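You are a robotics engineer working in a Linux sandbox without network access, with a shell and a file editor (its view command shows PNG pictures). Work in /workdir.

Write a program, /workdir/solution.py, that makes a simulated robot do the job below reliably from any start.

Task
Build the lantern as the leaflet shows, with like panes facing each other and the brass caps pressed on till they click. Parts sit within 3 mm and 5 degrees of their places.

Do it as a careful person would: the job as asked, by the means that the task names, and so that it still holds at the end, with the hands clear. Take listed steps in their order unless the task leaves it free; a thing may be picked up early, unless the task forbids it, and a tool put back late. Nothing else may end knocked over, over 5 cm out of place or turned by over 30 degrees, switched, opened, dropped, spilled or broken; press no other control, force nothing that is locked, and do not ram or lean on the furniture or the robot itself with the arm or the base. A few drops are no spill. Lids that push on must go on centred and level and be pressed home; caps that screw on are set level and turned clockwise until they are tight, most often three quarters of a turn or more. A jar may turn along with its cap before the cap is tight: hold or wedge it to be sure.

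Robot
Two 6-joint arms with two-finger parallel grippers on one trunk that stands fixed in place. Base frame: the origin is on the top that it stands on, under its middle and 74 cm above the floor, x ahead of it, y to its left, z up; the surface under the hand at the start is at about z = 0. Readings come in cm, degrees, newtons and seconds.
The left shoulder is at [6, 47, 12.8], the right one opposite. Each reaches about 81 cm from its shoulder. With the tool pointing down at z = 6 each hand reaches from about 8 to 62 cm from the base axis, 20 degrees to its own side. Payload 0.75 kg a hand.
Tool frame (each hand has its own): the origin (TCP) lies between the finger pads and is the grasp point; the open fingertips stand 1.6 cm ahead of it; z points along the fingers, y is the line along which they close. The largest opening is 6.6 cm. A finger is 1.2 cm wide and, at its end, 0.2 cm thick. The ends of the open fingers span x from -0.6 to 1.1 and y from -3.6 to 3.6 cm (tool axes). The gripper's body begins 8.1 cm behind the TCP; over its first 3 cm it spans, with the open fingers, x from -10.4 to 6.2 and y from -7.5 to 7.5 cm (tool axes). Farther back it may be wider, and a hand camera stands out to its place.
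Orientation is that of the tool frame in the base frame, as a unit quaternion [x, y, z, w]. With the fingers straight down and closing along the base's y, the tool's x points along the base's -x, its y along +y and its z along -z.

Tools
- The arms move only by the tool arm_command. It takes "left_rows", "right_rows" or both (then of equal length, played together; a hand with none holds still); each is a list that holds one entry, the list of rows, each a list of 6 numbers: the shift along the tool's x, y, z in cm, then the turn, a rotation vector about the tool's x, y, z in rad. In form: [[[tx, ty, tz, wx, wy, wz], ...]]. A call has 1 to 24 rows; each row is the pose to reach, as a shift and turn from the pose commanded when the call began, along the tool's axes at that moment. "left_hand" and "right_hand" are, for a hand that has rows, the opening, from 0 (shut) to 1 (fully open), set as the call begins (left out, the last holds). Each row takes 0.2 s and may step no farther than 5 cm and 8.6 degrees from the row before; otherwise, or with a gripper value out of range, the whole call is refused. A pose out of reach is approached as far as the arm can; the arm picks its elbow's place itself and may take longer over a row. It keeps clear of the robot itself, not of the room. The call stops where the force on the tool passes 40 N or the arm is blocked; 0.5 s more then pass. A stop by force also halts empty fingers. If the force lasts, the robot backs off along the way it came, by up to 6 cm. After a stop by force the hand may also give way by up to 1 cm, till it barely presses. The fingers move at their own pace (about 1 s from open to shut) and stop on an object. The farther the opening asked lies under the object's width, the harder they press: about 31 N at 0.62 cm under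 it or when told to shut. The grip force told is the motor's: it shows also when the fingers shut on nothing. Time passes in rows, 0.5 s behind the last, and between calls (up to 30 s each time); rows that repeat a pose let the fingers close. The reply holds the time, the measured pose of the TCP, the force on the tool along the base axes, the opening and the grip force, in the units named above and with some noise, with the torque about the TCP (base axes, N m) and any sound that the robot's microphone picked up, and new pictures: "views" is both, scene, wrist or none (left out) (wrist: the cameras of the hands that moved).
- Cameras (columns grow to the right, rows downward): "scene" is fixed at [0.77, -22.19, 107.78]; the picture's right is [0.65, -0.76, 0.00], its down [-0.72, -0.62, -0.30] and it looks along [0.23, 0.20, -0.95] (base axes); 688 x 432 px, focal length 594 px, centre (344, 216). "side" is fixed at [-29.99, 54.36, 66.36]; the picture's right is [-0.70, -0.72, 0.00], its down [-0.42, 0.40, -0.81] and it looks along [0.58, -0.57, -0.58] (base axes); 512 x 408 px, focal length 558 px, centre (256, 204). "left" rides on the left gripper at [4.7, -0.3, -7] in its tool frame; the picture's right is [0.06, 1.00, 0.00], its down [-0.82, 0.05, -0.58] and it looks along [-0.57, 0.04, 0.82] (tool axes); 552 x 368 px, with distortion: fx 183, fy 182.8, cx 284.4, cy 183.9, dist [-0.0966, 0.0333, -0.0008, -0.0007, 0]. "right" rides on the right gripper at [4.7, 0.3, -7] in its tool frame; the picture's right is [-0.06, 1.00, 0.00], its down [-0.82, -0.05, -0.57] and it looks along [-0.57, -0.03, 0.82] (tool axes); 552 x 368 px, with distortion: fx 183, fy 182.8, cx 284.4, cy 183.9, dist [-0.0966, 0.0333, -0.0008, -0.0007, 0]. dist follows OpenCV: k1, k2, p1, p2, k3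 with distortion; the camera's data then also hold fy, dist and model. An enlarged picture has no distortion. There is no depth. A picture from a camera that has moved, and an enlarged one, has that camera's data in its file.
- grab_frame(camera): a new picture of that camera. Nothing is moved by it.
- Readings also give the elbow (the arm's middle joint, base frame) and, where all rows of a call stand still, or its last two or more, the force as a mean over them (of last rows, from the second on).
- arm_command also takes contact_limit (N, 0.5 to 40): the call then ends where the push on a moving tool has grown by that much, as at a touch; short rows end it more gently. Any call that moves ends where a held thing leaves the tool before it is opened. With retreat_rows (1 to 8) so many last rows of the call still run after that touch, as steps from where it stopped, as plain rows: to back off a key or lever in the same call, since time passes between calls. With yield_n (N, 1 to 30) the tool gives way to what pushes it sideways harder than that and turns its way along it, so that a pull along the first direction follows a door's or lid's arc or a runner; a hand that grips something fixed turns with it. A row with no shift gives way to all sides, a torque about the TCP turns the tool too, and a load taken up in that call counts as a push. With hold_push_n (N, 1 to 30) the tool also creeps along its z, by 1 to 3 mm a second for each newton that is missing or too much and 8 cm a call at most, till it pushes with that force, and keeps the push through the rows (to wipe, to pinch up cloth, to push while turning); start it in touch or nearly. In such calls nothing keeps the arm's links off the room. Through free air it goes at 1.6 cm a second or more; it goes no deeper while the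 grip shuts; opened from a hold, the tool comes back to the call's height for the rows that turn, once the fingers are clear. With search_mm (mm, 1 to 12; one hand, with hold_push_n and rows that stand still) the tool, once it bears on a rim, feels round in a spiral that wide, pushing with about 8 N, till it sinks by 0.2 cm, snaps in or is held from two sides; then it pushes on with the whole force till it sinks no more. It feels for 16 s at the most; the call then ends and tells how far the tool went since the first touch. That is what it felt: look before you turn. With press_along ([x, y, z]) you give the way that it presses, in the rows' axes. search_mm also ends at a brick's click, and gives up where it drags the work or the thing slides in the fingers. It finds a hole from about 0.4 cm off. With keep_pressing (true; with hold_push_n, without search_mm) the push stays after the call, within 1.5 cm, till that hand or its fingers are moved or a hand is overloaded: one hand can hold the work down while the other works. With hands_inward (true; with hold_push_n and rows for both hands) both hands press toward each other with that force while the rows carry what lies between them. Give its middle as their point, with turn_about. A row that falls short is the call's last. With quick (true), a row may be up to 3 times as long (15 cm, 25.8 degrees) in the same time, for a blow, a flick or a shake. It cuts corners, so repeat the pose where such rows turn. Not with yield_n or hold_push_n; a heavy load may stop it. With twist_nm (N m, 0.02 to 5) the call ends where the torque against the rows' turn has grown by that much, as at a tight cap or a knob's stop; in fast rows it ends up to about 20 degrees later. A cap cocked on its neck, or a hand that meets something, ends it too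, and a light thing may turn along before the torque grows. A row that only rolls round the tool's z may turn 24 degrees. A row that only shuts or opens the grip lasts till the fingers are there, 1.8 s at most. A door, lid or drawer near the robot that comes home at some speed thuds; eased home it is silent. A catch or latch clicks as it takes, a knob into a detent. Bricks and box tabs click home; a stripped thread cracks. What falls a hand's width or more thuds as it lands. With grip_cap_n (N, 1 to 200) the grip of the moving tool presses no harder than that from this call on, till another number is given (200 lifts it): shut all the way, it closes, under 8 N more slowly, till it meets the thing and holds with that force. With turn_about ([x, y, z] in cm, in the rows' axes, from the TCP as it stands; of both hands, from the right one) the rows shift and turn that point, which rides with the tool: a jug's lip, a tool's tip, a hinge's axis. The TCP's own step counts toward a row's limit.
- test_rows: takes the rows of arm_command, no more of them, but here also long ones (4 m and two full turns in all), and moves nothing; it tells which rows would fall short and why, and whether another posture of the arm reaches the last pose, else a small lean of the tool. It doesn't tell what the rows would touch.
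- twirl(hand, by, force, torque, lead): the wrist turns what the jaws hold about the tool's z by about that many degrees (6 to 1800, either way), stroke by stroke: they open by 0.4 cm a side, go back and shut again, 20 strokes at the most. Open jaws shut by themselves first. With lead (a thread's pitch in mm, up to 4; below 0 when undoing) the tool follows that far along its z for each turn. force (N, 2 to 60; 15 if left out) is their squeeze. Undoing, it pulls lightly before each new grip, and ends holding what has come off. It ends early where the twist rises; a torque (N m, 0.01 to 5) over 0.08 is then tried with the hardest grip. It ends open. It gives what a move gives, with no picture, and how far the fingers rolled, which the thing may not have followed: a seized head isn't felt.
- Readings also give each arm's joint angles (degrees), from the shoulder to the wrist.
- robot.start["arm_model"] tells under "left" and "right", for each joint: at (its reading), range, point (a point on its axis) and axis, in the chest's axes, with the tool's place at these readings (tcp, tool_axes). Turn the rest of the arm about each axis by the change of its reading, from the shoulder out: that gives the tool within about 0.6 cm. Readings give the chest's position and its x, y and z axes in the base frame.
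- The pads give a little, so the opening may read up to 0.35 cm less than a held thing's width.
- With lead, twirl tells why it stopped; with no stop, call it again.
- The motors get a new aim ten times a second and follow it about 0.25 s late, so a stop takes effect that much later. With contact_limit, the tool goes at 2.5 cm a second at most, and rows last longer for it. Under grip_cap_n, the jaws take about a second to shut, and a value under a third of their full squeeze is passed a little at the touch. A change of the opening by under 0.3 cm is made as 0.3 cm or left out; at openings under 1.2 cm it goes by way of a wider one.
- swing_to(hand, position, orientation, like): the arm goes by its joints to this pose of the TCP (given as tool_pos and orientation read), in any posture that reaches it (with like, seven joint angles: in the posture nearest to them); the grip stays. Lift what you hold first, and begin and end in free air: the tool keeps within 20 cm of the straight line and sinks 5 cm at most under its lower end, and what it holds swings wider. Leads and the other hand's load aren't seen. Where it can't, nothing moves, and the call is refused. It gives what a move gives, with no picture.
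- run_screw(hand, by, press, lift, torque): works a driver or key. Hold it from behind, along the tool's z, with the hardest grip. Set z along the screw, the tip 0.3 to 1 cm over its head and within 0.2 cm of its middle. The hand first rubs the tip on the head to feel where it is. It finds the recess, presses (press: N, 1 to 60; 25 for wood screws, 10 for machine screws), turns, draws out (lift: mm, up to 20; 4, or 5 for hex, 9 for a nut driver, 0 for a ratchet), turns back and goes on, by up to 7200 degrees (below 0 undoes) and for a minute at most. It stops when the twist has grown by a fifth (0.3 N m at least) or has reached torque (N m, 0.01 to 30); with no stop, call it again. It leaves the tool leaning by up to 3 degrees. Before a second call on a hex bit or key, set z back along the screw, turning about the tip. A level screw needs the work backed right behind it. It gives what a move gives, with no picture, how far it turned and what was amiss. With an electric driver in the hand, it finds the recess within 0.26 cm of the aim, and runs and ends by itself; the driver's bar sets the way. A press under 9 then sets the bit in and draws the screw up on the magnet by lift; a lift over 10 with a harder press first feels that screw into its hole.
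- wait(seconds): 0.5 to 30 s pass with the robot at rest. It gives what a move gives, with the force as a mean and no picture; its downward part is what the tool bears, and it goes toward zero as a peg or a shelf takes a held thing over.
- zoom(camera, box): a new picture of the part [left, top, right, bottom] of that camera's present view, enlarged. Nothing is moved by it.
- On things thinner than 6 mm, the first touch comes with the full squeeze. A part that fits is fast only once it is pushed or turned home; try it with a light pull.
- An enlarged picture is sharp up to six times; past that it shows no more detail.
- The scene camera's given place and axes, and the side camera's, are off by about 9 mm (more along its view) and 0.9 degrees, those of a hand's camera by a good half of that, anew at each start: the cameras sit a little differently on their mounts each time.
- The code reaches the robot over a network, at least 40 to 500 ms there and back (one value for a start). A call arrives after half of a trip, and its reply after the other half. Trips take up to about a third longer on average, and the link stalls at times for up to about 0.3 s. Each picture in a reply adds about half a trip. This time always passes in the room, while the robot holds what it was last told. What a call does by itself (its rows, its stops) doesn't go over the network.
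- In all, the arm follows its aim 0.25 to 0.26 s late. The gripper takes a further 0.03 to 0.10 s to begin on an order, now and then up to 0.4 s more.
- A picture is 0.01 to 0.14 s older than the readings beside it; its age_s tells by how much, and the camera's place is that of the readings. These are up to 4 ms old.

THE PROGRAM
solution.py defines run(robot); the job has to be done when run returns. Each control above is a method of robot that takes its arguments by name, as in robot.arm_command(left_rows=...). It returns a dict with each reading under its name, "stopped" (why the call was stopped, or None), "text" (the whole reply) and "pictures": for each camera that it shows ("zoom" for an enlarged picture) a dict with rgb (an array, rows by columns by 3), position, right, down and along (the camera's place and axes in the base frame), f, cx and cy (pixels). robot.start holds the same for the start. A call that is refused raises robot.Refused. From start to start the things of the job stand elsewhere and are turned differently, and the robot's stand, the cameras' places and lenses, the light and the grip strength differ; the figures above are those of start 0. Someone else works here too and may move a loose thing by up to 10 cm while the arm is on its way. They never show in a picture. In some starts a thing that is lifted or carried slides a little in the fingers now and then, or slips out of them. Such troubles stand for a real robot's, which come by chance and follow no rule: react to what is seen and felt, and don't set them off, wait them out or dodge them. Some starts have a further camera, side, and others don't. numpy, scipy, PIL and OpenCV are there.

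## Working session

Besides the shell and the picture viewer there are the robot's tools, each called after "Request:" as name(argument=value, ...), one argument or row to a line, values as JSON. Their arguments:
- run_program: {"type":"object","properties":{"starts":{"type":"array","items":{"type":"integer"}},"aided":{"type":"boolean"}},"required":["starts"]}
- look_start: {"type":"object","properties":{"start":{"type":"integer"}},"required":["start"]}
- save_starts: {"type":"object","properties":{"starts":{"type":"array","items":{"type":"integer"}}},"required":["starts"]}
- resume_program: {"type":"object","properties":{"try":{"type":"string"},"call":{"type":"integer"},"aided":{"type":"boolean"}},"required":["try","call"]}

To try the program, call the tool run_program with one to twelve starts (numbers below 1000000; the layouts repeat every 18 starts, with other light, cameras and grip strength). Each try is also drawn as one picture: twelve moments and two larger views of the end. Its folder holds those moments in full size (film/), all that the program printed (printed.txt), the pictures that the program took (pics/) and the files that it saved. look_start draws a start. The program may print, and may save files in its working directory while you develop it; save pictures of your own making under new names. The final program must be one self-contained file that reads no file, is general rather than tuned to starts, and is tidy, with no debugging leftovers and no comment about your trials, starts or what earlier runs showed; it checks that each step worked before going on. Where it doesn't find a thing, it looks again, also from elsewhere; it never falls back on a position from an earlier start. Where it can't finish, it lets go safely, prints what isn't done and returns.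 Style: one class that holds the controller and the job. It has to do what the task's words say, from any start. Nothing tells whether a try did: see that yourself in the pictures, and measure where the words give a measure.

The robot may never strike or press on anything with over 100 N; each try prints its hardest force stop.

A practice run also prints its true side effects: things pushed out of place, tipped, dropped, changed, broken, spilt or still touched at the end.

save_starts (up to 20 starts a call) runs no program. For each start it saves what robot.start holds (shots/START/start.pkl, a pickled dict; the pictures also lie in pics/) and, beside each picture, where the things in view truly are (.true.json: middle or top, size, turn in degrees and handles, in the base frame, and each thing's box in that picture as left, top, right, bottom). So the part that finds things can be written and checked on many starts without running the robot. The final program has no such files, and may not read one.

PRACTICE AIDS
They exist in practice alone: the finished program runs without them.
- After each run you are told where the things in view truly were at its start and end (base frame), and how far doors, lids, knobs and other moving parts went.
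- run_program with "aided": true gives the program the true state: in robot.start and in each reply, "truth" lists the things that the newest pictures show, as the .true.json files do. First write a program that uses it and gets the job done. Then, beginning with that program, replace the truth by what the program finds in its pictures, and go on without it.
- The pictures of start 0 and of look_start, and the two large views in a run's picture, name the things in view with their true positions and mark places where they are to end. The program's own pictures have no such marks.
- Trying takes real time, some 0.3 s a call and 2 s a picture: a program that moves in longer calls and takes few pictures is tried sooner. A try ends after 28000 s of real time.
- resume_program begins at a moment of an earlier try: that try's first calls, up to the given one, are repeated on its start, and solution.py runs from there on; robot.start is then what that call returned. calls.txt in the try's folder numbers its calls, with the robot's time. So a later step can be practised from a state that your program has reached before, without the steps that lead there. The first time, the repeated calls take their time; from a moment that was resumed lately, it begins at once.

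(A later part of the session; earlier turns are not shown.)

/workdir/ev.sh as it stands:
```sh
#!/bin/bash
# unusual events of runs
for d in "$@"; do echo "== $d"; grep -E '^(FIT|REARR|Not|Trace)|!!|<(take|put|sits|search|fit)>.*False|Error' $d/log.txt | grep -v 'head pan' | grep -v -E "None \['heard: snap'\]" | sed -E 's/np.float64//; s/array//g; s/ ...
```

Request:
run_program(
  starts=[235,238,239,243,244,245,246,248,249,250,251,252],
)

```text
start 235: the program ran to its end; ended at 1078 s after 572 calls; force stops 0; side effects: none; picture: runs/044_start235/film.png
truly, at the start (base frame, cm): battery candle middle [9.3, -13.3, 3.0], turned -14.0 degrees; grooved post middle [37.0, 33.0, 8.8], turned -90.0 degrees; grooved post middle [37.0, 26.5, 8.8], turned -90.0 degrees; grooved post middle [37.0, 20.0, 8.8], turned -90.0 degrees; grooved post middle [37.0, 13.5, 8.8], turned -90.0 degrees; orange resin pane middle [36.0, -19.5, 6.6], turned 0.0 degrees; teal resin pane middle [36.0, -25.7, 6.6], turned 0.0 degrees; orange resin pane middle [36.0, -31.9, 6.6], turned 0.0 degrees; teal resin pane middle [36.0, -38.1, 6.6], turned 0.0 degrees; lantern top frame middle [23.0, 25.0, 3.0], turned -90.0 degrees; lantern lid middle [23.7, -19.0, 3.5], turned 32.0 degrees; brass cap middle [37.4, -45.2, 1.0], turned -5.0 degrees; brass cap middle [14.3, -4.9, 2.4], turned -22.0 degrees; brass cap middle [28.4, 7.9, 2.4], turned 81.0 degrees; brass cap middle [15.6, -27.4, 2.4], turned 86.0 degrees; lantern base middle [28.5, -3.0, 2.9], turned -90.0 degrees
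truly, at the end (base frame, cm): battery candle middle [28.5, -2.9, 5.5], turned 3.0 degrees; grooved post middle [23.5, 2.0, 9.8], turned -89.0 degrees; grooved post middle [33.5, 2.0, 9.8], turned -180.0 degrees; grooved post middle [33.5, -8.0, 9.8], turned 90.0 degrees; grooved post middle [23.5, -8.0, 9.8], turned 0.0 degrees; orange resin pane middle [28.5, 2.0, 9.4], turned 0.0 degrees; teal resin pane middle [33.6, -3.1, 9.4], turned 90.0 degrees; orange resin pane middle [28.5, -8.0, 9.4], turned 0.0 degrees; teal resin pane middle [23.5, -3.0, 9.4], turned 90.0 degrees; lantern top frame middle [28.5, -2.9, 15.4], turned -90.0 degrees; lantern lid middle [28.4, -2.8, 17.4], turned 100.0 degrees; brass cap middle [33.5, -8.0, 17.1], turned 11.0 degrees; brass cap middle [23.5, 2.0, 17.1], turned 68.0 degrees; brass cap middle [33.5, 2.0, 17.1], turned 110.0 degrees; brass cap middle [23.5, -8.0, 17.1], turned -126.0 degrees; red t-shirt middle [56.7, 37.7, 3.1], its own corners (two of the hem, then the upper outer ends) [[64.5, 38.4, 0.1], [57.3, 37.4, 0.1], [51.6, 47.8, 0.1], [62.1, 30.2, 0.1]], the middle of its top edge [48.3, 40.1, 0.5], 20% lying open
['The lantern is built.'] snaps 4 cpu 292

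start 238: the program ran to its end; ended at 1147 s after 561 calls; force stops 0; side effects: none; picture: runs/044_start238/film.png
truly, at the start (base frame, cm): battery candle middle [28.6, 13.2, 4.4], turned 110.0 degrees; grooved post middle [37.0, 33.0, 8.8], turned -90.0 degrees; grooved post middle [37.0, 26.5, 8.8], turned -90.0 degrees; grooved post middle [37.0, 20.0, 8.8], turned -90.0 degrees; grooved post middle [37.0, 13.5, 8.8], turned -90.0 degrees; orange resin pane middle [36.0, -19.5, 6.6], turned 0.0 degrees; teal resin pane middle [36.0, -25.7, 6.6], turned 0.0 degrees; orange resin pane middle [36.0, -31.9, 6.6], turned 0.0 degrees; teal resin pane middle [36.0, -38.1, 6.6], turned 0.0 degrees; lantern top frame middle [23.0, 25.0, 3.0], turned -90.0 degrees; lantern lid middle [19.4, -29.5, 3.5], turned -6.0 degrees; brass cap middle [39.8, -3.5, 2.4], turned -162.0 degrees; brass cap middle [12.6, -27.1, 1.0], turned -61.0 degrees; brass cap middle [26.7, -40.1, 2.4], turned 89.0 degrees; brass cap middle [44.5, -41.8, 1.0], turned 26.0 degrees; lantern base middle [28.5, -3.0, 2.9], turned -90.0 degrees
truly, at the end (base frame, cm): battery candle middle [28.5, -3.0, 5.5], turned -84.0 degrees; grooved post middle [23.5, 2.0, 9.8], turned -90.0 degrees; grooved post middle [33.5, 2.0, 9.8], turned -180.0 degrees; grooved post middle [33.5, -8.0, 9.8], turned 90.0 degrees; grooved post middle [23.5, -8.0, 9.8], turned 0.0 degrees; orange resin pane middle [28.5, 2.0, 9.4], turned 0.0 degrees; teal resin pane middle [33.5, -3.0, 9.4], turned 90.0 degrees; orange resin pane middle [28.4, -8.0, 9.4], turned 0.0 degrees; teal resin pane middle [23.5, -3.0, 9.4], turned 90.0 degrees; lantern top frame middle [28.4, -3.0, 15.4],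 turned 90.0 degrees; lantern lid middle [28.4, -3.0, 17.4], turned -151.0 degrees; brass cap middle [33.5, -8.0, 17.1], turned 0.0 degrees; brass cap middle [23.5, 2.0, 17.1], turned -179.0 degrees; brass cap middle [33.5, 2.0, 17.1], turned -31.0 degrees; brass cap middle [23.5, -8.0, 17.1], turned -129.0 degrees; red t-shirt middle [56.7, 37.7, 3.1], its own corners (two of the hem, then the upper outer ends) [[64.5, 38.4, 0.1], [57.3, 37.4, 0.1], [51.6, 47.8, 0.1], [62.1, 30.2, 0.1]], the middle of its top edge [48.3, 40.1, 0.5], 20% lying open
['The lantern is built.'] snaps 4 cpu 290

start 239: the program ran to its end; ended at 1470 s after 576 calls; force stops 0; side effects: none; picture: runs/044_start239/film.png
truly, at the start (base frame, cm): battery candle middle [8.0, -6.5, 2.0], turned -95.0 degrees; grooved post middle [37.0, 33.0, 8.8], turned -90.0 degrees; grooved post middle [37.0, 26.5, 8.8], turned -90.0 degrees; grooved post middle [37.0, 20.0, 8.8], turned -90.0 degrees; grooved post middle [37.0, 13.5, 8.8], turned -90.0 degrees; orange resin pane middle [36.0, -19.5, 6.6], turned 0.0 degrees; teal resin pane middle [36.0, -25.7, 6.6], turned 0.0 degrees; orange resin pane middle [36.0, -31.9, 6.6], turned 0.0 degrees; teal resin pane middle [36.0, -38.1, 6.6], turned 0.0 degrees; lantern top frame middle [23.0, 25.0, 3.0], turned -90.0 degrees; lantern lid middle [12.0, -26.9, 2.9], turned -174.0 degrees; brass cap middle [29.5, 11.5, 2.4], turned -91.0 degrees; brass cap middle [23.2, -26.8, 2.4], turned 150.0 degrees; brass cap middle [39.0, 4.0, 2.4], turned -52.0 degrees; brass cap middle [18.2, -5.8, 2.5], turned -21.0 degrees; lantern base middle [28.5, -3.0, 2.9], turned -90.0 degrees
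truly, at the end (base frame, cm): battery candle middle [28.5, -3.1, 5.5], turned 27.0 degrees; grooved post middle [23.5, 2.0, 9.8], turned -90.0 degrees; grooved post middle [33.5, -8.0, 9.8], turned 90.0 degrees; grooved post middle [33.5, 2.0, 9.8], turned -179.0 degrees; grooved post middle [23.5, -8.0, 9.8], turned 0.0 degrees; orange resin pane middle [28.5, 2.0, 9.4], turned 0.0 degrees; teal resin pane middle [33.5, -3.1, 9.4], turned 90.0 degrees; orange resin pane middle [28.5, -8.1, 9.4], turned 0.0 degrees; teal resin pane middle [23.5, -3.1, 9.4], turned 90.0 degrees; lantern top frame middle [28.5, -3.1, 15.4], turned 90.0 degrees; lantern lid middle [28.5, -3.1, 17.4], turned -133.0 degrees; brass cap middle [33.5, 2.0, 17.1], turned -106.0 degrees; brass cap middle [23.5, -8.0, 17.1], turned -123.0 degrees; brass cap middle [23.5, 2.0, 17.1], turned 52.0 degrees; brass cap middle [33.5, -8.0, 17.1], turned -6.0 degrees; red t-shirt middle [56.8, 37.7, 3.1], its own corners (two of the hem, then the upper outer ends) [[64.5, 38.4, 0.1], [57.3, 37.4, 0.1], [51.7, 47.8, 0.1], [62.2, 30.2, 0.1]], the middle of its top edge [48.3, 40.1, 0.5], 20% lying open
['The lantern is built.'] snaps 4 cpu 410

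start 243: the program ran to its end; ended at 1168 s after 559 calls; force stops 0; side effects: none; picture: runs/044_start243/film.png
truly, at the start (base frame, cm): battery candle middle [10.1, 3.4, 3.0], turned -50.0 degrees; grooved post middle [37.0, 33.0, 8.8], turned -90.0 degrees; grooved post middle [37.0, 26.5, 8.8], turned -90.0 degrees; grooved post middle [37.0, 20.0, 8.8], turned -90.0 degrees; grooved post middle [37.0, 13.5, 8.8], turned -90.0 degrees; orange resin pane middle [36.0, -19.5, 6.6], turned 0.0 degrees; teal resin pane middle [36.0, -25.7, 6.6], turned 0.0 degrees; orange resin pane middle [36.0, -31.9, 6.6], turned 0.0 degrees; teal resin pane middle [36.0, -38.1, 6.6], turned 0.0 degrees; lantern top frame middle [23.0, 25.0, 3.0], turned -90.0 degrees; lantern lid middle [24.5, -37.9, 3.5], turned -144.0 degrees; brass cap middle [22.0, -22.6, 2.4], turned 14.0 degrees; brass cap middle [12.2, -17.5, 1.0], turned -13.0 degrees; brass cap middle [18.0, -0.9, 2.4], turned 6.0 degrees; brass cap middle [36.2, -44.8, 1.0], turned 125.0 degrees; lantern base middle [28.5, -3.0, 2.9], turned -90.0 degrees
truly, at the end (base frame, cm): battery candle middle [28.5, -3.0, 5.5], turned -31.0 degrees; grooved post middle [23.5, 2.0, 9.8], turned -90.0 degrees; grooved post middle [33.5, 2.0, 9.8], turned 180.0 degrees; grooved post middle [33.5, -8.0, 9.8], turned 90.0 degrees; grooved post middle [23.5, -8.0, 9.8], turned 0.0 degrees; orange resin pane middle [28.5, 2.0, 9.4], turned 0.0 degrees; teal resin pane middle [33.5, -3.0, 9.4], turned -90.0 degrees; orange resin pane middle [28.5, -8.0, 9.4], turned -1.0 degrees; teal resin pane middle [23.5, -2.9, 9.4], turned 89.0 degrees; lantern top frame middle [28.5, -3.0, 15.4],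 turned 90.0 degrees; lantern lid middle [28.4, -3.0, 17.4], turned 152.0 degrees; brass cap middle [33.5, -8.0, 17.1], turned 180.0 degrees; brass cap middle [23.5, 2.0, 17.1], turned -16.0 degrees; brass cap middle [33.5, 2.0, 17.1], turned -11.0 degrees; brass cap middle [23.5, -8.0, 17.1], turned -116.0 degrees; red t-shirt middle [56.8, 37.7, 3.1], its own corners (two of the hem, then the upper outer ends) [[64.5, 38.4, 0.1], [57.3, 37.4, 0.1], [51.7, 47.8, 0.1], [62.2, 30.2, 0.1]], the middle of its top edge [48.3, 40.1, 0.5], 20% lying open
['The lantern is built.'] snaps 4 cpu 285

start 244: the program ran to its end; ended at 1038 s after 518 calls; force stops 0; side effects: none; picture: runs/044_start244/film.png
truly, at the start (base frame, cm): battery candle middle [27.9, 13.6, 4.4], turned 134.0 degrees; grooved post middle [37.0, 33.0, 8.8], turned -90.0 degrees; grooved post middle [37.0, 26.5, 8.8], turned -90.0 degrees; grooved post middle [37.0, 20.0, 8.8], turned -90.0 degrees; grooved post middle [37.0, 13.5, 8.8], turned -90.0 degrees; orange resin pane middle [36.0, -19.5, 6.6], turned 0.0 degrees; teal resin pane middle [36.0, -25.7, 6.6], turned 0.0 degrees; orange resin pane middle [36.0, -31.9, 6.6], turned 0.0 degrees; teal resin pane middle [36.0, -38.1, 6.6], turned 0.0 degrees; lantern top frame middle [23.0, 25.0, 3.0], turned -90.0 degrees; lantern lid middle [11.1, -31.5, 2.8], turned 86.0 degrees; brass cap middle [39.1, 5.6, 2.4], turned 177.0 degrees; brass cap middle [9.1, -18.8, 0.9], turned -79.0 degrees; brass cap middle [21.0, -42.2, 2.4], turned 147.0 degrees; brass cap middle [46.3, -26.7, 1.0], turned -75.0 degrees; lantern base middle [28.5, -3.0, 2.9], turned -90.0 degrees
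truly, at the end (base frame, cm): battery candle middle [28.6, -2.9, 5.5], turned -144.0 degrees; grooved post middle [23.5, 2.1, 9.8], turned -90.0 degrees; grooved post middle [33.5, -8.0, 9.8], turned 90.0 degrees; grooved post middle [33.6, 2.1, 9.8], turned 180.0 degrees; grooved post middle [23.5, -7.9, 9.8], turned 0.0 degrees; orange resin pane middle [28.6, 2.0, 9.4], turned 0.0 degrees; teal resin pane middle [33.6, -2.9, 9.4], turned 90.0 degrees; orange resin pane middle [28.6, -7.9, 9.4], turned 0.0 degrees; teal resin pane middle [23.6, -2.9, 9.4], turned 90.0 degrees; lantern top frame middle [28.5, -2.9, 15.4], turned 90.0 degrees; lantern lid middle [28.5, -2.9, 17.4], turned 167.0 degrees; brass cap middle [23.5, 2.1, 17.1], turned 132.0 degrees; brass cap middle [33.6, 2.1, 17.1], turned 3.0 degrees; brass cap middle [23.5, -7.9, 17.1], turned -16.0 degrees; brass cap middle [33.5, -8.0, 17.1], turned -151.0 degrees; red t-shirt middle [56.7, 37.7, 3.1], its own corners (two of the hem, then the upper outer ends) [[64.5, 38.4, 0.1], [57.3, 37.4, 0.1], [51.6, 47.8, 0.1], [62.1, 30.2, 0.1]], the middle of its top edge [48.3, 40.1, 0.5], 20% lying open
['The lantern is built.'] snaps 4 cpu 222

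start 245: the program ran to its end; ended at 1043 s after 551 calls; force stops 0; side effects: none; picture: runs/044_start245/film.png
truly, at the start (base frame, cm): battery candle middle [21.6, -2.1, 4.4], turned -148.0 degrees; grooved post middle [42.0, 33.0, 8.8], turned -90.0 degrees; grooved post middle [42.0, 26.5, 8.8], turned -90.0 degrees; grooved post middle [42.0, 20.0, 8.8], turned -90.0 degrees; grooved post middle [42.0, 13.5, 8.8], turned -90.0 degrees; orange resin pane middle [41.0, -19.5, 6.6], turned 0.0 degrees; teal resin pane middle [41.0, -25.7, 6.6], turned 0.0 degrees; orange resin pane middle [41.0, -31.9, 6.6], turned 0.0 degrees; teal resin pane middle [41.0, -38.1, 6.6], turned 0.0 degrees; lantern top frame middle [28.0, 25.0, 3.0], turned -90.0 degrees; lantern lid middle [13.6, -14.6, 2.1], turned 97.0 degrees; brass cap middle [45.7, -45.0, 1.0], turned -135.0 degrees; brass cap middle [33.8, -30.6, 2.4], turned 174.0 degrees; brass cap middle [36.3, -13.1, 2.5], turned -126.0 degrees; brass cap middle [49.5, -32.0, 1.0], turned -111.0 degrees; lantern base middle [33.5, -3.0, 2.9], turned -90.0 degrees
truly, at the end (base frame, cm): battery candle middle [33.5, -3.0, 5.5], turned -110.0 degrees; grooved post middle [28.5, 2.0, 9.8], turned -90.0 degrees; grooved post middle [38.5, -8.0, 9.8], turned 90.0 degrees; grooved post middle [28.5, -8.0, 9.8], turned -1.0 degrees; grooved post middle [38.5, 2.0, 9.8], turned -180.0 degrees; orange resin pane middle [33.6, 2.0, 9.4], turned 0.0 degrees; teal resin pane middle [38.6, -3.0, 9.4], turned 90.0 degrees; orange resin pane middle [33.5, -8.0, 9.4], turned 0.0 degrees; teal resin pane middle [28.5, -3.1, 9.4], turned 90.0 degrees; lantern top frame middle [33.5, -2.9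, 15.4], turned 90.0 degrees; lantern lid middle [33.5, -3.0, 17.4], turned 0.0 degrees; brass cap middle [28.5, -8.0, 17.1], turned -74.0 degrees; brass cap middle [38.5, -8.0, 17.1], turned -52.0 degrees; brass cap middle [38.5, 2.0, 17.1], turned 160.0 degrees; brass cap middle [28.5, 2.0, 17.1], turned 177.0 degrees; red t-shirt middle [61.9, 37.9, 3.1], its own corners (two of the hem, then the upper outer ends) [[69.5, 38.4, 0.1], [62.3, 37.5, 0.1], [56.6, 47.8, 0.1], [67.1, 30.2, 0.1]], the middle of its top edge [53.2, 40.1, 0.5], 20% lying open
['The lantern is built.'] snaps 4 cpu 227

start 246: the program ran to its end; ended at 1125 s after 585 calls; force stops 0; side effects: none; picture: runs/044_start246/film.png
truly, at the start (base frame, cm): battery candle middle [17.4, 4.7, 4.5], turned 93.0 degrees; grooved post middle [37.0, 33.0, 8.8], turned -90.0 degrees; grooved post middle [37.0, 26.5, 8.8], turned -90.0 degrees; grooved post middle [37.0, 20.0, 8.8], turned -90.0 degrees; grooved post middle [37.0, 13.5, 8.8], turned -90.0 degrees; orange resin pane middle [36.0, -19.5, 6.6], turned 0.0 degrees; teal resin pane middle [36.0, -25.7, 6.6], turned 0.0 degrees; orange resin pane middle [36.0, -31.9, 6.6], turned 0.0 degrees; teal resin pane middle [36.0, -38.1, 6.6], turned 0.0 degrees; lantern top frame middle [23.0, 25.0, 3.0], turned -90.0 degrees; lantern lid middle [9.4, -18.4, 2.1], turned -169.0 degrees; brass cap middle [27.0, -31.9, 2.4], turned -27.0 degrees; brass cap middle [28.1, -25.2, 2.4], turned 178.0 degrees; brass cap middle [11.4, -2.3, 1.0], turned -123.0 degrees; brass cap middle [25.4, -47.6, 0.9], turned 168.0 degrees; lantern base middle [28.5, -3.0, 2.9], turned -90.0 degrees
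truly, at the end (base frame, cm): battery candle middle [28.5, -2.9, 5.5], turned 143.0 degrees; grooved post middle [23.5, 2.1, 9.8], turned -90.0 degrees; grooved post middle [33.6, 2.1, 9.8], turned 180.0 degrees; grooved post middle [33.5, -7.9, 9.8], turned 90.0 degrees; grooved post middle [23.5, -7.9, 9.8], turned 0.0 degrees; orange resin pane middle [28.6, 2.1, 9.4], turned 0.0 degrees; teal resin pane middle [33.6, -2.9, 9.4], turned 90.0 degrees; orange resin pane middle [28.4, -7.9, 9.4], turned 0.0 degrees; teal resin pane middle [23.5, -2.8, 9.4], turned 90.0 degrees; lantern top frame middle [28.6, -2.9, 15.4], turned 90.0 degrees; lantern lid middle [28.6, -3.0, 17.4], turned 131.0 degrees; brass cap middle [33.5, -7.9, 17.1], turned -85.0 degrees; brass cap middle [23.5, -7.9, 17.1], turned 30.0 degrees; brass cap middle [23.5, 2.1, 17.1], turned 29.0 degrees; brass cap middle [33.6, 2.1, 17.1], turned 88.0 degrees; red t-shirt middle [56.7, 37.7, 3.1], its own corners (two of the hem, then the upper outer ends) [[64.5, 38.4, 0.1], [57.3, 37.4, 0.1], [51.6, 47.8, 0.1], [62.1, 30.2, 0.1]], the middle of its top edge [48.3, 40.1, 0.5], 20% lying open
['The lantern is built.'] snaps 4 cpu 300

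start 248: the program ran to its end; ended at 1087 s after 564 calls; force stops 0; side effects: none; picture: runs/044_start248/film.png
truly, at the start (base frame, cm): battery candle middle [19.7, -5.1, 3.0], turned -178.0 degrees; grooved post middle [47.0, 33.0, 8.8], turned -90.0 degrees; grooved post middle [47.0, 26.5, 8.8], turned -90.0 degrees; grooved post middle [47.0, 20.0, 8.8], turned -90.0 degrees; grooved post middle [47.0, 13.5, 8.8], turned -90.0 degrees; orange resin pane middle [46.0, -19.5, 6.6], turned 0.0 degrees; teal resin pane middle [46.0, -25.7, 6.6], turned 0.0 degrees; orange resin pane middle [46.0, -31.9, 6.6], turned 0.0 degrees; teal resin pane middle [46.0, -38.1, 6.6], turned 0.0 degrees; lantern top frame middle [33.0, 25.0, 3.0], turned -90.0 degrees; lantern lid middle [25.9, -37.1, 3.5], turned -127.0 degrees; brass cap middle [19.4, -13.0, 1.0], turned 88.0 degrees; brass cap middle [45.2, -45.4, 1.0], turned 60.0 degrees; brass cap middle [21.0, -26.2, 1.0], turned 5.0 degrees; brass cap middle [23.1, -12.0, 1.0], turned 177.0 degrees; lantern base middle [38.5, -3.0, 2.9], turned -90.0 degrees
truly, at the end (base frame, cm): battery candle middle [38.6, -2.9, 5.5], turned -173.0 degrees; grooved post middle [43.5, -8.0, 9.8], turned 90.0 degrees; grooved post middle [33.5, -8.0, 9.8], turned 0.0 degrees; grooved post middle [33.5, 2.0, 9.8], turned -90.0 degrees; grooved post middle [43.5, 2.0, 9.8], turned -180.0 degrees; orange resin pane middle [38.6, 2.0, 9.4], turned 0.0 degrees; teal resin pane middle [43.6, -2.9, 9.4], turned 90.0 degrees; orange resin pane middle [38.6, -8.0, 9.4], turned 0.0 degrees; teal resin pane middle [33.6, -3.0, 9.4], turned 90.0 degrees; lantern top frame middle [38.5, -3.0, 15.4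], turned 90.0 degrees; lantern lid middle [38.6, -2.9, 17.4], turned 102.0 degrees; brass cap middle [43.5, 2.0, 17.1], turned 118.0 degrees; brass cap middle [33.5, 2.0, 17.1], turned -17.0 degrees; brass cap middle [33.5, -8.0, 17.1], turned -22.0 degrees; brass cap middle [43.5, -8.0, 17.1], turned -170.0 degrees; red t-shirt middle [66.8, 37.7, 3.1], its own corners (two of the hem, then the upper outer ends) [[74.5, 38.4, 0.1], [67.3, 37.4, 0.1], [61.7, 47.8, 0.1], [72.2, 30.2, 0.1]], the middle of its top edge [58.3, 40.1, 0.5], 20% lying open
['The lantern is built.'] snaps 4 cpu 253

start 249: the program ran to its end; ended at 1247 s after 595 calls; force stops 0; side effects: none; picture: runs/044_start249/film.png
truly, at the start (base frame, cm): battery candle middle [29.7, 12.2, 4.4], turned 36.0 degrees; grooved post middle [37.0, 33.0, 8.8], turned -90.0 degrees; grooved post middle [37.0, 26.5, 8.8], turned -90.0 degrees; grooved post middle [37.0, 20.0, 8.8], turned -90.0 degrees; grooved post middle [37.0, 13.5, 8.8], turned -90.0 degrees; orange resin pane middle [36.0, -19.5, 6.6], turned 0.0 degrees; teal resin pane middle [36.0, -25.7, 6.6], turned 0.0 degrees; orange resin pane middle [36.0, -31.9, 6.6], turned 0.0 degrees; teal resin pane middle [36.0, -38.1, 6.6], turned 0.0 degrees; lantern top frame middle [23.0, 25.0, 3.0], turned -90.0 degrees; lantern lid middle [31.9, -46.3, 2.4], turned 117.0 degrees; brass cap middle [17.3, -37.7, 2.4], turned 56.0 degrees; brass cap middle [44.4, -32.7, 1.0], turned 131.0 degrees; brass cap middle [28.9, -27.4, 2.4], turned -22.0 degrees; brass cap middle [24.9, -26.3, 2.4], turned -22.0 degrees; lantern base middle [28.5, -3.0, 2.9], turned -90.0 degrees
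truly, at the end (base frame, cm): battery candle middle [28.6, -3.1, 5.5], turned -14.0 degrees; grooved post middle [23.5, 2.0, 9.8], turned -90.0 degrees; grooved post middle [33.5, -8.0, 9.8], turned 90.0 degrees; grooved post middle [33.5, 2.0, 9.8], turned 180.0 degrees; grooved post middle [23.5, -8.0, 9.8], turned 0.0 degrees; orange resin pane middle [28.6, 2.0, 9.4], turned 0.0 degrees; teal resin pane middle [33.6, -2.9, 9.4], turned 90.0 degrees; orange resin pane middle [28.6, -8.0, 9.4], turned 0.0 degrees; teal resin pane middle [23.6, -3.0, 9.4], turned 90.0 degrees; lantern top frame middle [28.6, -3.0, 15.4], turned 90.0 degrees; lantern lid middle [28.7, -3.0, 17.4], turned 39.0 degrees; brass cap middle [23.5, 2.0, 17.1], turned 140.0 degrees; brass cap middle [33.5, -8.0, 17.1], turned -120.0 degrees; brass cap middle [23.5, -8.0, 17.1], turned 91.0 degrees; brass cap middle [33.5, 2.0, 17.1], turned 70.0 degrees; red t-shirt middle [56.8, 37.7, 3.1], its own corners (two of the hem, then the upper outer ends) [[64.5, 38.4, 0.1], [57.3, 37.4, 0.1], [51.7, 47.8, 0.1], [62.2, 30.2, 0.1]], the middle of its top edge [48.3, 40.1, 0.5], 20% lying open
['The lantern is built.'] snaps 4 cpu 261

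start 250: the program ran to its end; ended at 1313 s after 722 calls; force stops 0; side effects: none; picture: runs/044_start250/film.png
truly, at the start (base frame, cm): battery candle middle [30.2, -21.1, 4.4], turned -48.0 degrees; grooved post middle [47.0, 33.0, 8.8], turned -90.0 degrees; grooved post middle [47.0, 26.5, 8.8], turned -90.0 degrees; grooved post middle [47.0, 20.0, 8.8], turned -90.0 degrees; grooved post middle [47.0, 13.5, 8.8], turned -90.0 degrees; orange resin pane middle [46.0, -19.5, 6.6], turned 0.0 degrees; teal resin pane middle [46.0, -25.7, 6.6], turned 0.0 degrees; orange resin pane middle [46.0, -31.9, 6.6], turned 0.0 degrees; teal resin pane middle [46.0, -38.1, 6.6], turned 0.0 degrees; lantern top frame middle [33.0, 25.0, 3.0], turned -90.0 degrees; lantern lid middle [22.9, -37.8, 3.2], turned -103.0 degrees; brass cap middle [24.4, -20.9, 2.4], turned 78.0 degrees; brass cap middle [28.5, -3.6, 2.5], turned -45.0 degrees; brass cap middle [41.5, 10.1, 2.4], turned -42.0 degrees; lantern base middle [38.5, -3.0, 2.9], turned -90.0 degrees; lantern parts board middle [38.5, -3.0, 1.6], turned -90.0 degrees
truly, at the end (base frame, cm): battery candle middle [38.5, -2.9, 5.5], turned -47.0 degrees; grooved post middle [43.5, -8.0, 9.8], turned 90.0 degrees; grooved post middle [33.5, -7.9, 9.8], turned 0.0 degrees; grooved post middle [33.5, 2.1, 9.8], turned -91.0 degrees; grooved post middle [43.5, 2.0, 9.8], turned -180.0 degrees; orange resin pane middle [38.5, 2.0, 9.4], turned 0.0 degrees; teal resin pane middle [43.5, -3.0, 9.4], turned 89.0 degrees; orange resin pane middle [38.4, -7.9, 9.4], turned -1.0 degrees; teal resin pane middle [33.5, -3.0, 9.4], turned 90.0 degrees; lantern top frame middle [38.5, -2.9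, 15.4], turned 90.0 degrees; lantern lid middle [38.4, -2.9, 17.4], turned 113.0 degrees; brass cap middle [43.5, -8.0, 17.1], turned 153.0 degrees; brass cap middle [33.4, -7.9, 17.1], turned -25.0 degrees; brass cap middle [43.5, 2.0, 17.1], turned -55.0 degrees; brass cap middle [33.5, 2.1, 17.1], turned 37.0 degrees; red t-shirt middle [66.8, 37.7, 3.1], its own corners (two of the hem, then the upper outer ends) [[74.5, 38.4, 0.1], [67.3, 37.4, 0.1], [61.7, 47.8, 0.1], [72.2, 30.2, 0.1]], the middle of its top edge [58.3, 40.1, 0.5], 20% lying open
['The lantern is built.'] snaps 4 cpu 312

start 251: the program ran to its end; ended at 1491 s after 758 calls; force stops 1, the hardest at 42 N; side effects: none; picture: runs/044_start251/film.png
truly, at the start (base frame, cm): battery candle middle [53.0, 17.0, 2.0], turned 93.0 degrees; grooved post middle [42.0, 28.0, 8.8], turned -90.0 degrees; grooved post middle [42.0, 21.5, 8.8], turned -90.0 degrees; grooved post middle [42.0, 15.0, 8.8], turned -90.0 degrees; grooved post middle [42.0, 8.5, 8.8], turned -90.0 degrees; orange resin pane middle [41.0, -24.5, 6.6], turned 0.0 degrees; teal resin pane middle [41.0, -30.7, 6.6], turned 0.0 degrees; orange resin pane middle [41.0, -36.9, 6.6], turned 0.0 degrees; teal resin pane middle [41.0, -43.1, 6.6], turned 0.0 degrees; lantern top frame middle [28.0, 20.0, 3.0], turned -90.0 degrees; lantern lid middle [23.5, -44.0, 3.5], turned 167.0 degrees; brass cap middle [47.4, -4.8, 2.4], turned 162.0 degrees; brass cap middle [28.9, 2.2, 2.5], turned 88.0 degrees; brass cap middle [18.0, -28.0, 0.9], turned -89.0 degrees; brass cap middle [44.7, -11.9, 2.4], turned 14.0 degrees; lantern base middle [33.5, -8.0, 2.9], turned -90.0 degrees
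truly, at the end (base frame, cm): battery candle middle [33.6, -8.0, 5.5], turned -148.0 degrees; grooved post middle [38.6, -13.0, 9.8], turned 90.0 degrees; grooved post middle [28.5, -2.9, 9.8], turned -90.0 degrees; grooved post middle [38.5, -2.9, 9.8], turned -180.0 degrees; grooved post middle [28.5, -13.0, 9.8], turned 0.0 degrees; orange resin pane middle [33.5, -3.0, 9.4], turned 0.0 degrees; teal resin pane middle [38.5, -7.9, 9.4], turned 90.0 degrees; orange resin pane middle [33.5, -13.0, 9.4], turned 0.0 degrees; teal resin pane middle [28.5, -7.9, 9.4], turned 90.0 degrees; lantern top frame middle [33.5, -8.0, 15.4], turned 90.0 degrees; lantern lid middle [33.5, -8.1, 17.4], turned -7.0 degrees; brass cap middle [38.6, -13.0, 17.1], turned 29.0 degrees; brass cap middle [28.5, -2.9, 17.1], turned 47.0 degrees; brass cap middle [38.5, -2.9, 17.1], turned -61.0 degrees; brass cap middle [28.5, -13.0, 17.1], turned -108.0 degrees; red t-shirt middle [61.7, 32.7, 3.1], its own corners (two of the hem, then the upper outer ends) [[69.5, 33.4, 0.1], [62.3, 32.4, 0.1], [56.7, 42.8, 0.1], [67.1, 25.2, 0.1]], the middle of its top edge [53.3, 35.1, 0.5], 20% lying open
['The lantern is built.'] snaps 4 cpu 533

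start 252: the program ran to its end; ended at 1264 s after 626 calls; force stops 0; side effects: none; picture: runs/044_start252/film.png
truly, at the start (base frame, cm): battery candle middle [31.7, 11.2, 4.4], turned 170.0 degrees; grooved post middle [37.0, 33.0, 8.8], turned -90.0 degrees; grooved post middle [37.0, 26.5, 8.8], turned -90.0 degrees; grooved post middle [37.0, 20.0, 8.8], turned -90.0 degrees; grooved post middle [37.0, 13.5, 8.8], turned -90.0 degrees; orange resin pane middle [36.0, -19.5, 6.6], turned 0.0 degrees; teal resin pane middle [36.0, -25.7, 6.6], turned 0.0 degrees; orange resin pane middle [36.0, -31.9, 6.6], turned 0.0 degrees; teal resin pane middle [36.0, -38.1, 6.6], turned 0.0 degrees; lantern top frame middle [23.0, 25.0, 3.0], turned -90.0 degrees; lantern lid middle [26.1, -19.9, 3.5], turned -175.0 degrees; brass cap middle [22.2, -40.4, 2.4], turned -150.0 degrees; brass cap middle [41.3, -44.7, 1.0], turned 62.0 degrees; brass cap middle [39.1, 6.7, 2.4], turned 16.0 degrees; brass cap middle [40.9, -2.8, 2.4], turned 50.0 degrees; lantern base middle [28.5, -3.0, 2.9], turned -90.0 degrees
truly, at the end (base frame, cm): battery candle middle [28.5, -3.0, 5.5], turned 162.0 degrees; grooved post middle [23.5, 2.0, 9.8], turned -89.0 degrees; grooved post middle [33.5, 2.0, 9.8], turned 180.0 degrees; grooved post middle [33.5, -8.0, 9.8], turned 90.0 degrees; grooved post middle [23.5, -8.0, 9.8], turned 0.0 degrees; orange resin pane middle [28.6, 2.0, 9.4], turned 0.0 degrees; teal resin pane middle [33.5, -2.9, 9.4], turned 90.0 degrees; orange resin pane middle [28.5, -8.1, 9.4], turned 0.0 degrees; teal resin pane middle [23.5, -3.0, 9.4], turned 90.0 degrees; lantern top frame middle [28.5, -3.0, 15.4], turned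 90.0 degrees; lantern lid middle [28.5, -2.9, 17.4], turned 124.0 degrees; brass cap middle [23.5, 2.0, 17.1], turned 47.0 degrees; brass cap middle [33.5, -8.0, 17.1], turned 75.0 degrees; brass cap middle [33.5, 2.0, 17.1], turned 32.0 degrees; brass cap middle [23.5, -8.0, 17.1], turned 1.0 degrees; red t-shirt middle [56.8, 37.7, 3.1], its own corners (two of the hem, then the upper outer ends) [[64.5, 38.4, 0.1], [57.3, 37.4, 0.1], [51.7, 47.8, 0.1], [62.2, 30.2, 0.1]], the middle of its top edge [48.3, 40.1, 0.5], 20% lying open
['The lantern is built.'] snaps 4 cpu 320
```

```bash
cd /workdir && ./ev.sh runs/044_*
```

```text
== runs/044_start235
== runs/044_start238
  [candle]REARRANGE cap [11.3 -0.33 1.6 ] [-18. -18. 0.] [0. 0. 1.] ri
== runs/044_start239
  [candle]REARRANGE candle [-17.57 -3.72 1.91] [-6. 16. 3.4] [-1. 0. 0
  [candle]REARRANGE cap [10.52 6.99 1.46] [-6. 16. 1.4] [0. 0. 1.] lef
== runs/044_start243
  [cap] <put> t=1000..1000 -> False
== runs/044_start244
== runs/044_start245
== runs/044_start246
  [cap] !! t=750 stopped in row 6 (right hand): the held thing left the tool; the commanded pose is no
  [cap]REARRANGE cap [ -3.34 -45.59 0.94] [-10. -14. 1.4] [0. 0. 1.
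== runs/044_start248
  [post]REARRANGE post [ 8.5 36. 3.2] [ 8.5 36. 3.2] [0. 0. 1.] left
== runs/044_start249
  [cap] <take> t=792..830 -> False
  [cap] !! t=1013 stopped in row 11 (right hand): the held thing left the tool; the commanded pose is 
  [cap] <put> t=1008..1014 -> False
== runs/044_start250
  [post]REARRANGE post [ 8.5 36. 3.2] [ 8.5 36. 3.2] [0. 0. 1.] left
  [post] <put> t=362..448 -> False
  [cap] <take> t=949..999 -> False
== runs/044_start251
  [candle]REARRANGE candle [16.55 24.99 2.1 ] [ 0. 16. 3.4] [-1. 0. 0.
  [candle] <sits> t=255..255 -> False
  [candle]REARRANGE cap [13.92 3.26 1.42] [ -2. -14. 1.4] [0. 0. 1.] r
  [candle]REARRANGE cap [11.24 -3.88 1.5 ] [-10. -14. 1.4] [0. 0. 1.] 
  [post]REARRANGE post [ 8.5 36. 3.2] [ 8.5 36. 3.2] [0. 0. 1.] left
  [cap]REARRANGE cap [-14.51 -19.98 0.86] [ -6. -20. 1.4] [0. 0. 1.
  [cap] !! t=1309 stopped in row 5 (right hand): the force on the tool passed its limit at 42 N (the r
  [cap] <take> t=1260..1311 -> False
  [cap]REARRANGE cap [-14.53 -19.96 0.84] [ -2. -26. 1.4] [0. 0. 1.
== runs/044_start252
  [candle]REARRANGE cap [12.43 0.19 1.5 ] [-18. -18. 0.] [0. 0. 1.] ri
  [post] <put> t=343..370 -> False
```

View /workdir/runs/044_start251/film.png

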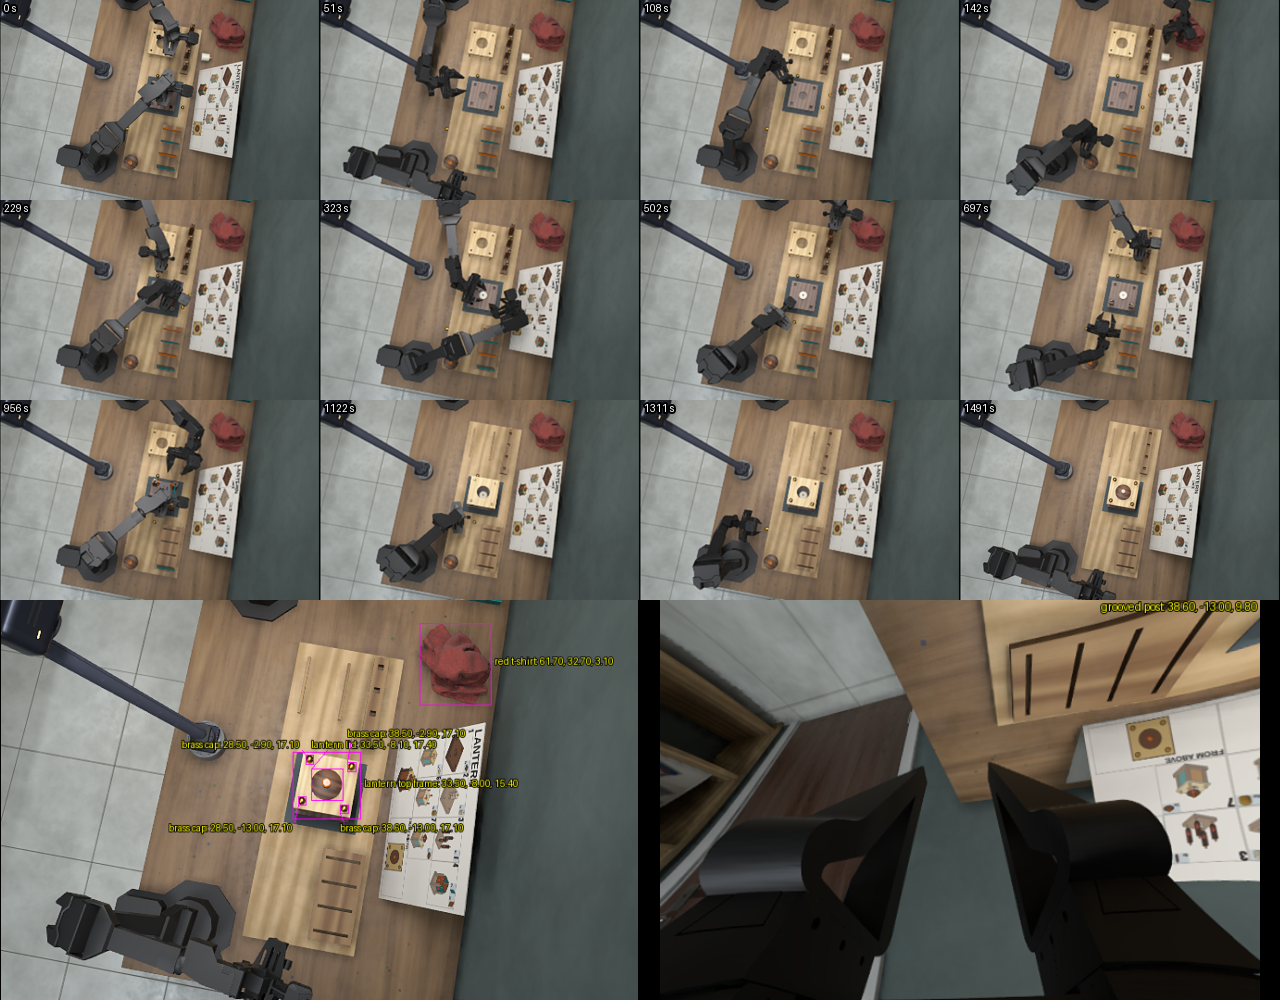

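```bash
cd /workdir && awk '/REARRANGE cap \[-14.51/{f=1} f{print; n++} n>45{exit}' runs/044_start251/log.txt | cut -c1-220
```

```text
REARRANGE cap [-14.51 -19.98   0.86] [ -6.  -20.    1.4] [0. 0. 1.] right 9.81 [-0.   -0.72 -0.69]
  <travel> t=1260..1305 cpu 0.8 -> True
  [163] t=1305 right 0.51/353 d0.16 | cap 0.66/35 [-0.07 -0.01 -0.02  0.    0.21 -0.21]
   inspect cap 0.66 0.88
  <settle> t=1305..1307 cpu 0.0 -> 0.11947283524677661
  !! t=1309 stopped in row 5 (right hand): the force on the tool passed its limit at 42 N (the readings are from after the stop); the commanded pose is now the measured one ['stopped in row 5 (right hand): the force on t
  <settle> t=1307..1310 cpu 0.0 -> inf
  <take> t=1260..1311 cpu 1.2 -> False
  <post_hand> t=1311..1315 cpu 0.6 -> True
  [164] t=1315 scene 0.82/89 d0.28 side 0.74/137 d0.04 right 0.63/267 d0.18 | 
   likeliest cap 1 score 0.98 tint 0.84 [-15.52 -19.99   0.89] [-1.   -0.02  0.04] ['scene', 'side', 'right']
   likeliest cap 1 score 0.98 tint 0.84 [-15.52 -19.99   0.89] [-1.   -0.02  0.05] ['scene', 'side', 'right']
  <examine> t=1311..1315 cpu 1.7 -> True
  <search> t=1311..1315 cpu 1.7 -> True
FIT cap [-14.53 -19.96   0.84] ('right', np.float64(8.81), array([ 0.02, -0.93, -0.37]), array([-0.01,  0.37, -0.93]))
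REARRANGE cap [-14.53 -19.96   0.84] [ -2.  -26.    1.4] [0. 0. 1.] right 9.62 [ 0.01 -0.72 -0.69]
  <travel> t=1315..1354 cpu 0.3 -> True
  [167] t=1354 right 0.77/203 d0.09 | cap 0.67/37 [-0.02 -0.01 -0.01 -0.01 -0.31  0.  ]
   inspect cap 0.67 0.92
  <settle> t=1354..1355 cpu 0.0 -> 0.19855024463199433
  <settle> t=1355..1357 cpu 0.0 -> 0.1181442104260831
   shut 1.7
  <take> t=1315..1359 cpu 0.6 -> True
  <travel> t=1360..1369 cpu 0.3 -> True
  <post_hand> t=1369..1369 cpu 0.5 -> False
  [168] t=1369 right 0.58/212 d0.11 side 0.82/161 d0.04 | cap 0.65/97 [0.02 0.05 0.05 0.58 0.46 0.04]
  <settle> t=1369..1371 cpu 0.0 -> 0.06272569234381183
  <settle> t=1371..1372 cpu 0.0 -> 0.05648959043502191
  [169] t=1372 right 0.60/192 d0.11 side 0.81/165 d0.03 | cap 0.67/99 [-0.01  0.01 -0.    0.07  0.08 -0.03]
  <settle> t=1372..1374 cpu 0.0 -> 0.0668552770316672
   entered [ 0.04  0.02 -0.91] [1.9 4.  5.9]
  [170] t=1377 right 0.51/200 d0.09 side 0.80/180 d0.03 | cap 0.55/90 [-0.01  0.04 -0.02  0.16  0.09  0.01]
   down [0.04 0.1  0.08] [-2.4  2.9 13. ]
  <put> t=1360..1377 cpu 2.4 -> True
  [171] t=1382 right 0.65/270 d0.14 scene 0.70/244 d0.46 side 0.80/240 d0.03 | cap 0.72/111 [ 0.03  0.09  0.07 -0.22  0.07  0.18]
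   sits cap 0.72 [ 0.03  0.09  0.07 -0.22  0.07  0.  ]
  <sits> t=1382..1382 cpu 0.9 -> True
FIT cap [ -1.97 -25.91   1.47] ('right', np.float64(1.26), array([ 0.18,  0.18, -0.97]), array([-0.68, -0.68, -0.26]))
  <travel> t=1382..1396 cpu 0.2 -> True
  [172] t=1396 right 0.67/216 d0.14 | cap 0.72/32 [ 0.01  0.23 -0.01  0.25  0.04 -0.03]
   inspect cap 0.72 0.96
  <settle> t=1396..1398 cpu 0.0 -> 0.08668414943439284
  <settle> t=1398..1401 cpu 0.0 -> 0.07221854321141954
   shut 1.68
  <take> t=1382..1402 cpu 0.6 -> True
  <travel> t=1404..1411 cpu 0.4 -> True
```

```bash
cd /workdir && grep -n -B22 -A14 '<put> t=1000..1000' runs/044_start243/log.txt | cut -c1-200; echo ======; grep -n -B32 -A25 '<put> t=343..370' runs/044_start252/log.txt | cut -c1-200
```

```text
387-  <settle> t=945..946 cpu 0.0 -> 0.10680247711235756
388-  [107] t=946 left 0.70/242 d0.08 right 0.62/449 d0.07 side 0.70/430 d0.33 | cap 0.66/135 [ 0.01 -0.03  0.05 -0.08 -0.07 -0.  ] base 0.00/0 [0. 0. 0. 0. 0. 0.] frame 0.70/498 [-0.01 -0.    0.01  0
389-  <settle> t=946..949 cpu 0.0 -> 0.06591115272140909
390-   entered [ 0.02  0.02 -0.66] [ 3.9 19.2  4.4]
391-   press 6 [-4.99  5.06 16.38] [ 0.1 -3.5  7.3]
392-   press 9 [-4.97  5.05 16.35] [ 1.5  4.4 14.4]
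393-  !! t=956 None ['heard: snap']
394-   press 12 [-5.01  4.98 16.26] [-0.9 -5.9 11.8]
395-  <press> t=953..957 cpu 0.0 -> None
396-  <put> t=934..957 cpu 3.0 -> True
397-  <fit> t=913..962 cpu 7.5 -> True
398-STATE 468 t=962
399-FIT cap [-10.53   2.1    1.5 ] ('left', np.float64(2.46), array([ 0.41,  0.23, -0.88]), array([0.77, 0.43, 0.47]))
400-  <travel> t=962..992 cpu 6.4 -> True
401-  [108] t=992 left 0.68/426 d0.11 | cap 0.56/24 [-0.05 -0.02 -0.01  0.08 -0.3   0.04]
402-   inspect cap 0.56 0.96
403-  <settle> t=992..994 cpu 0.0 -> 0.10784593964179383
404-  <settle> t=994..996 cpu 0.0 -> 0.0387997818856015
405-   shut 1.68
406-  <take> t=962..998 cpu 6.8 -> True
407-  <travel> t=1000..1000 cpu 2.1 -> False
408-  <travel> t=1000..1000 cpu 2.2 -> False
409:  <put> t=1000..1000 cpu 4.3 -> False
410-  <travel> t=1000..1007 cpu 0.1 -> True
411-  <post_hand> t=1007..1013 cpu 0.8 -> True
412-  [109] t=1013 left 0.73/269 d0.03 right 0.62/303 d0.07 | cap 0.79/93 [ 0.08  0.07 -0.03  0.23 -0.25  0.01]
413-  <settle> t=1013..1015 cpu 0.0 -> 0.09690622091244212
414-  <settle> t=1015..1017 cpu 0.0 -> 0.036985153433429466
415-  [110] t=1017 left 0.76/266 d0.05 right 0.64/307 d0.08 | cap 0.81/92 [ 0.01  0.   -0.01  0.04  0.13 -0.01]
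416-  <settle> t=1017..1019 cpu 0.0 -> 0.06754887627962027
417-   entered [-0.05  0.02 -1.05] [ 0.6 -5.3  3.9]
418-  [111] t=1023 left 0.77/253 d0.06 right 0.63/287 d0.06 | cap 0.73/80 [-0.01  0.   -0.03 -0.03  0.11  0.  ]
419-   down [-0.02 -0.01 -0.06] [-1.6 -5.9  7.2]
420-  <put> t=1000..1023 cpu 2.8 -> True
421-  <post_hand> t=1029..1039 cpu 1.2 -> True
422-  <post_hand> t=1039..1039 cpu 0.6 -> True
423-  [112] t=1039 left 0.65/540 d0.15 right 0.69/424 d0.04 | 
======
126-  <take> t=233..288 cpu 1.0 -> True
127-  <travel> t=290..297 cpu 0.2 -> True
128-  <post_hand> t=297..305 cpu 0.8 -> True
129-  [63] t=305 left 0.74/98 d0.02 right 0.60/150 d0.04 side 0.81/77 d0.01 | cap 0.71/114 [ 0.01  0.1  -0.03  0.13  0.04 -0.  ]
130-  <settle> t=305..308 cpu 0.0 -> 0.12184821878610458
131-  <settle> t=308..309 cpu 0.0 -> 0.024056136074435314
132-  [64] t=309 left 0.74/93 d0.03 right 0.57/145 d0.04 side 0.80/74 d0.01 | cap 0.68/109 [-0.02  0.01  0.   -0.01  0.04 -0.  ]
133-  <settle> t=309..312 cpu 0.0 -> 0.03399167200101493
134-   entered [-0.01 -0.02 -0.95] [0.1 1.9 4.9]
135-  [65] t=316 left 0.69/94 d0.05 right 0.57/127 d0.06 side 0.79/65 d0.02 | cap 0.68/97 [-0.   -0.01  0.03 -0.52  0.21  0.  ]
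136-   down [-0.01 -0.01  0.14] [ 1.5 -1.2 15.8]
137-  <put> t=290..316 cpu 3.8 -> True
138-  [66] t=322 left 0.76/111 d0.05 right 0.63/157 d0.04 side 0.79/105 d0.03 | cap 0.69/105 [-0.01  0.02  0.13  0.04 -0.   -0.03]
139-   sits cap 0.69 [-0.01  0.02  0.13  0.04 -0.   -0.  ]
140-  <sits> t=322..322 cpu 1.0 -> True
141-ROOM cap [10.62  9.7   1.47] 1.36
142-STATE 129 t=322
143-FIT post [ 8.5 23.   3.2] ('left', np.float64(1.31), array([ 0.  ,  0.47, -0.88]), array([-0.  ,  0.88,  0.47]))
144-  <travel> t=322..334 cpu 0.3 -> True
145-  [67] t=334 left 0.68/687 d0.19 | post 0.67/95 [ 0.03 -0.01 -0.    0.04 -0.01 -0.24]
146-   inspect post 0.67 0.62
147-  <settle> t=334..336 cpu 0.0 -> 0.16222985759950134
148-  <settle> t=336..339 cpu 0.0 -> 0.08583410638117621
149-   shut 2.08
150-  <take> t=322..341 cpu 0.7 -> True
151-  <travel> t=343..356 cpu 0.7 -> True
152-  <post_hand> t=356..361 cpu 0.7 -> True
153-  [68] t=361 left 0.70/401 d0.09 right 0.74/587 d0.05 scene 0.65/656 d0.12 side 0.72/917 d0.40 | post 0.71/1004 [ 0.07 -1.05 -1.15 -8.33 -0.29 -0.63] base 0.67/536 [ 0.01  0.02 -0.   -0.01  0.    
154-  <settle> t=361..361 cpu 0.0 -> inf
155-  <settle> t=361..361 cpu 0.0 -> inf
156-  [69] t=361 left 0.70/367 d0.08 right 0.74/570 d0.10 scene 0.64/690 d0.10 side 0.72/910 d0.39 | post 0.71/965 [ 0.02 -0.02 -0.   -0.03 -0.04 -0.  ] base 0.67/539 [-0.  0. -0. -0.  0.  0.]
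157-  <settle> t=361..370 cpu 0.0 -> inf
158:  <put> t=343..370 cpu 4.7 -> False
159-  <travel> t=370..383 cpu 1.1 -> True
160-  <post_hand> t=383..387 cpu 0.6 -> True
161-  [70] t=387 left 0.42/310 d0.14 right 0.66/1199 d0.14 scene 0.71/788 d0.21 | post 0.56/712 [ 0.    0.16 -0.06  0.34  0.41 -0.49]
162-  <settle> t=387..390 cpu 0.0 -> 0.10239699235881126
163-  <settle> t=390..391 cpu 0.0 -> 0.11838194576594999
164-  [71] t=391 left 0.42/290 d0.11 right 0.65/1177 d0.14 scene 0.69/776 d0.25 | post 0.55/699 [-0.01  0.02 -0.01  0.1   0.01 -0.12]
165-  <settle> t=391..396 cpu 0.0 -> 0.06353917851189064
166-   entered [ 0.   -0.08 -0.98] [ 1.  -2.7  5. ]
167-  [72] t=400 left 0.35/297 d0.18 right 0.64/1016 d0.13 | post 0.51/602 [ 0.03  0.01 -0.05 -0.21  0.02  0.18]
168-   down [ 0.02 -0.02 -0.02] [ 2.6 -3.7  9.4]
169-  <put> t=370..400 cpu 5.2 -> True
170-  <post_hand> t=407..413 cpu 0.9 -> True
171-  <post_hand> t=413..416 cpu 0.4 -> True
172-  [73] t=416 left 0.63/951 d0.11 right 0.67/693 d0.15 | 
173-   likeliest post 1 score 1.02 tint 0.96 [ 8.5  22.93  8.84] [-0. -0.  1.] ['left', 'right']
174-   likeliest post 1 score 1.02 tint 0.96 [ 8.5  22.93  8.84] [-0. -0.  1.] ['left', 'right']
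175-   likeliest post 1 score 1.02 tint 0.96 [ 8.5  22.93  8.84] [-0. -0.  1.] ['left', 'right']
176-   grooves 0.73 328 140.5 [ 1.   -0.02  0.  ]
177-   likeliest post 1 score 0.92 tint 0.96 [ 8.51 22.93  8.84] [-0. -0.  1.] ['left', 'right']
178-   grooves 0.64 327 110.0 [0.02 1.   0.  ]
179-   likeliest post 1 score 0.81 tint 0.96 [ 8.51 22.93  8.84] [-0. -0.  1.] ['left', 'right']
180-   grooves 0.53 328 74.1 [-1.    0.02 -0.  ]
181-   likeliest post 1 score 0.91 tint 0.96 [ 8.5  22.93  8.83] [-0. -0.  1.] ['left', 'right']
182-   grooves 0.62 327 104.7 [-0.02 -1.   -0.  ]
183-  <examine> t=407..416 cpu 3.2 -> True
```

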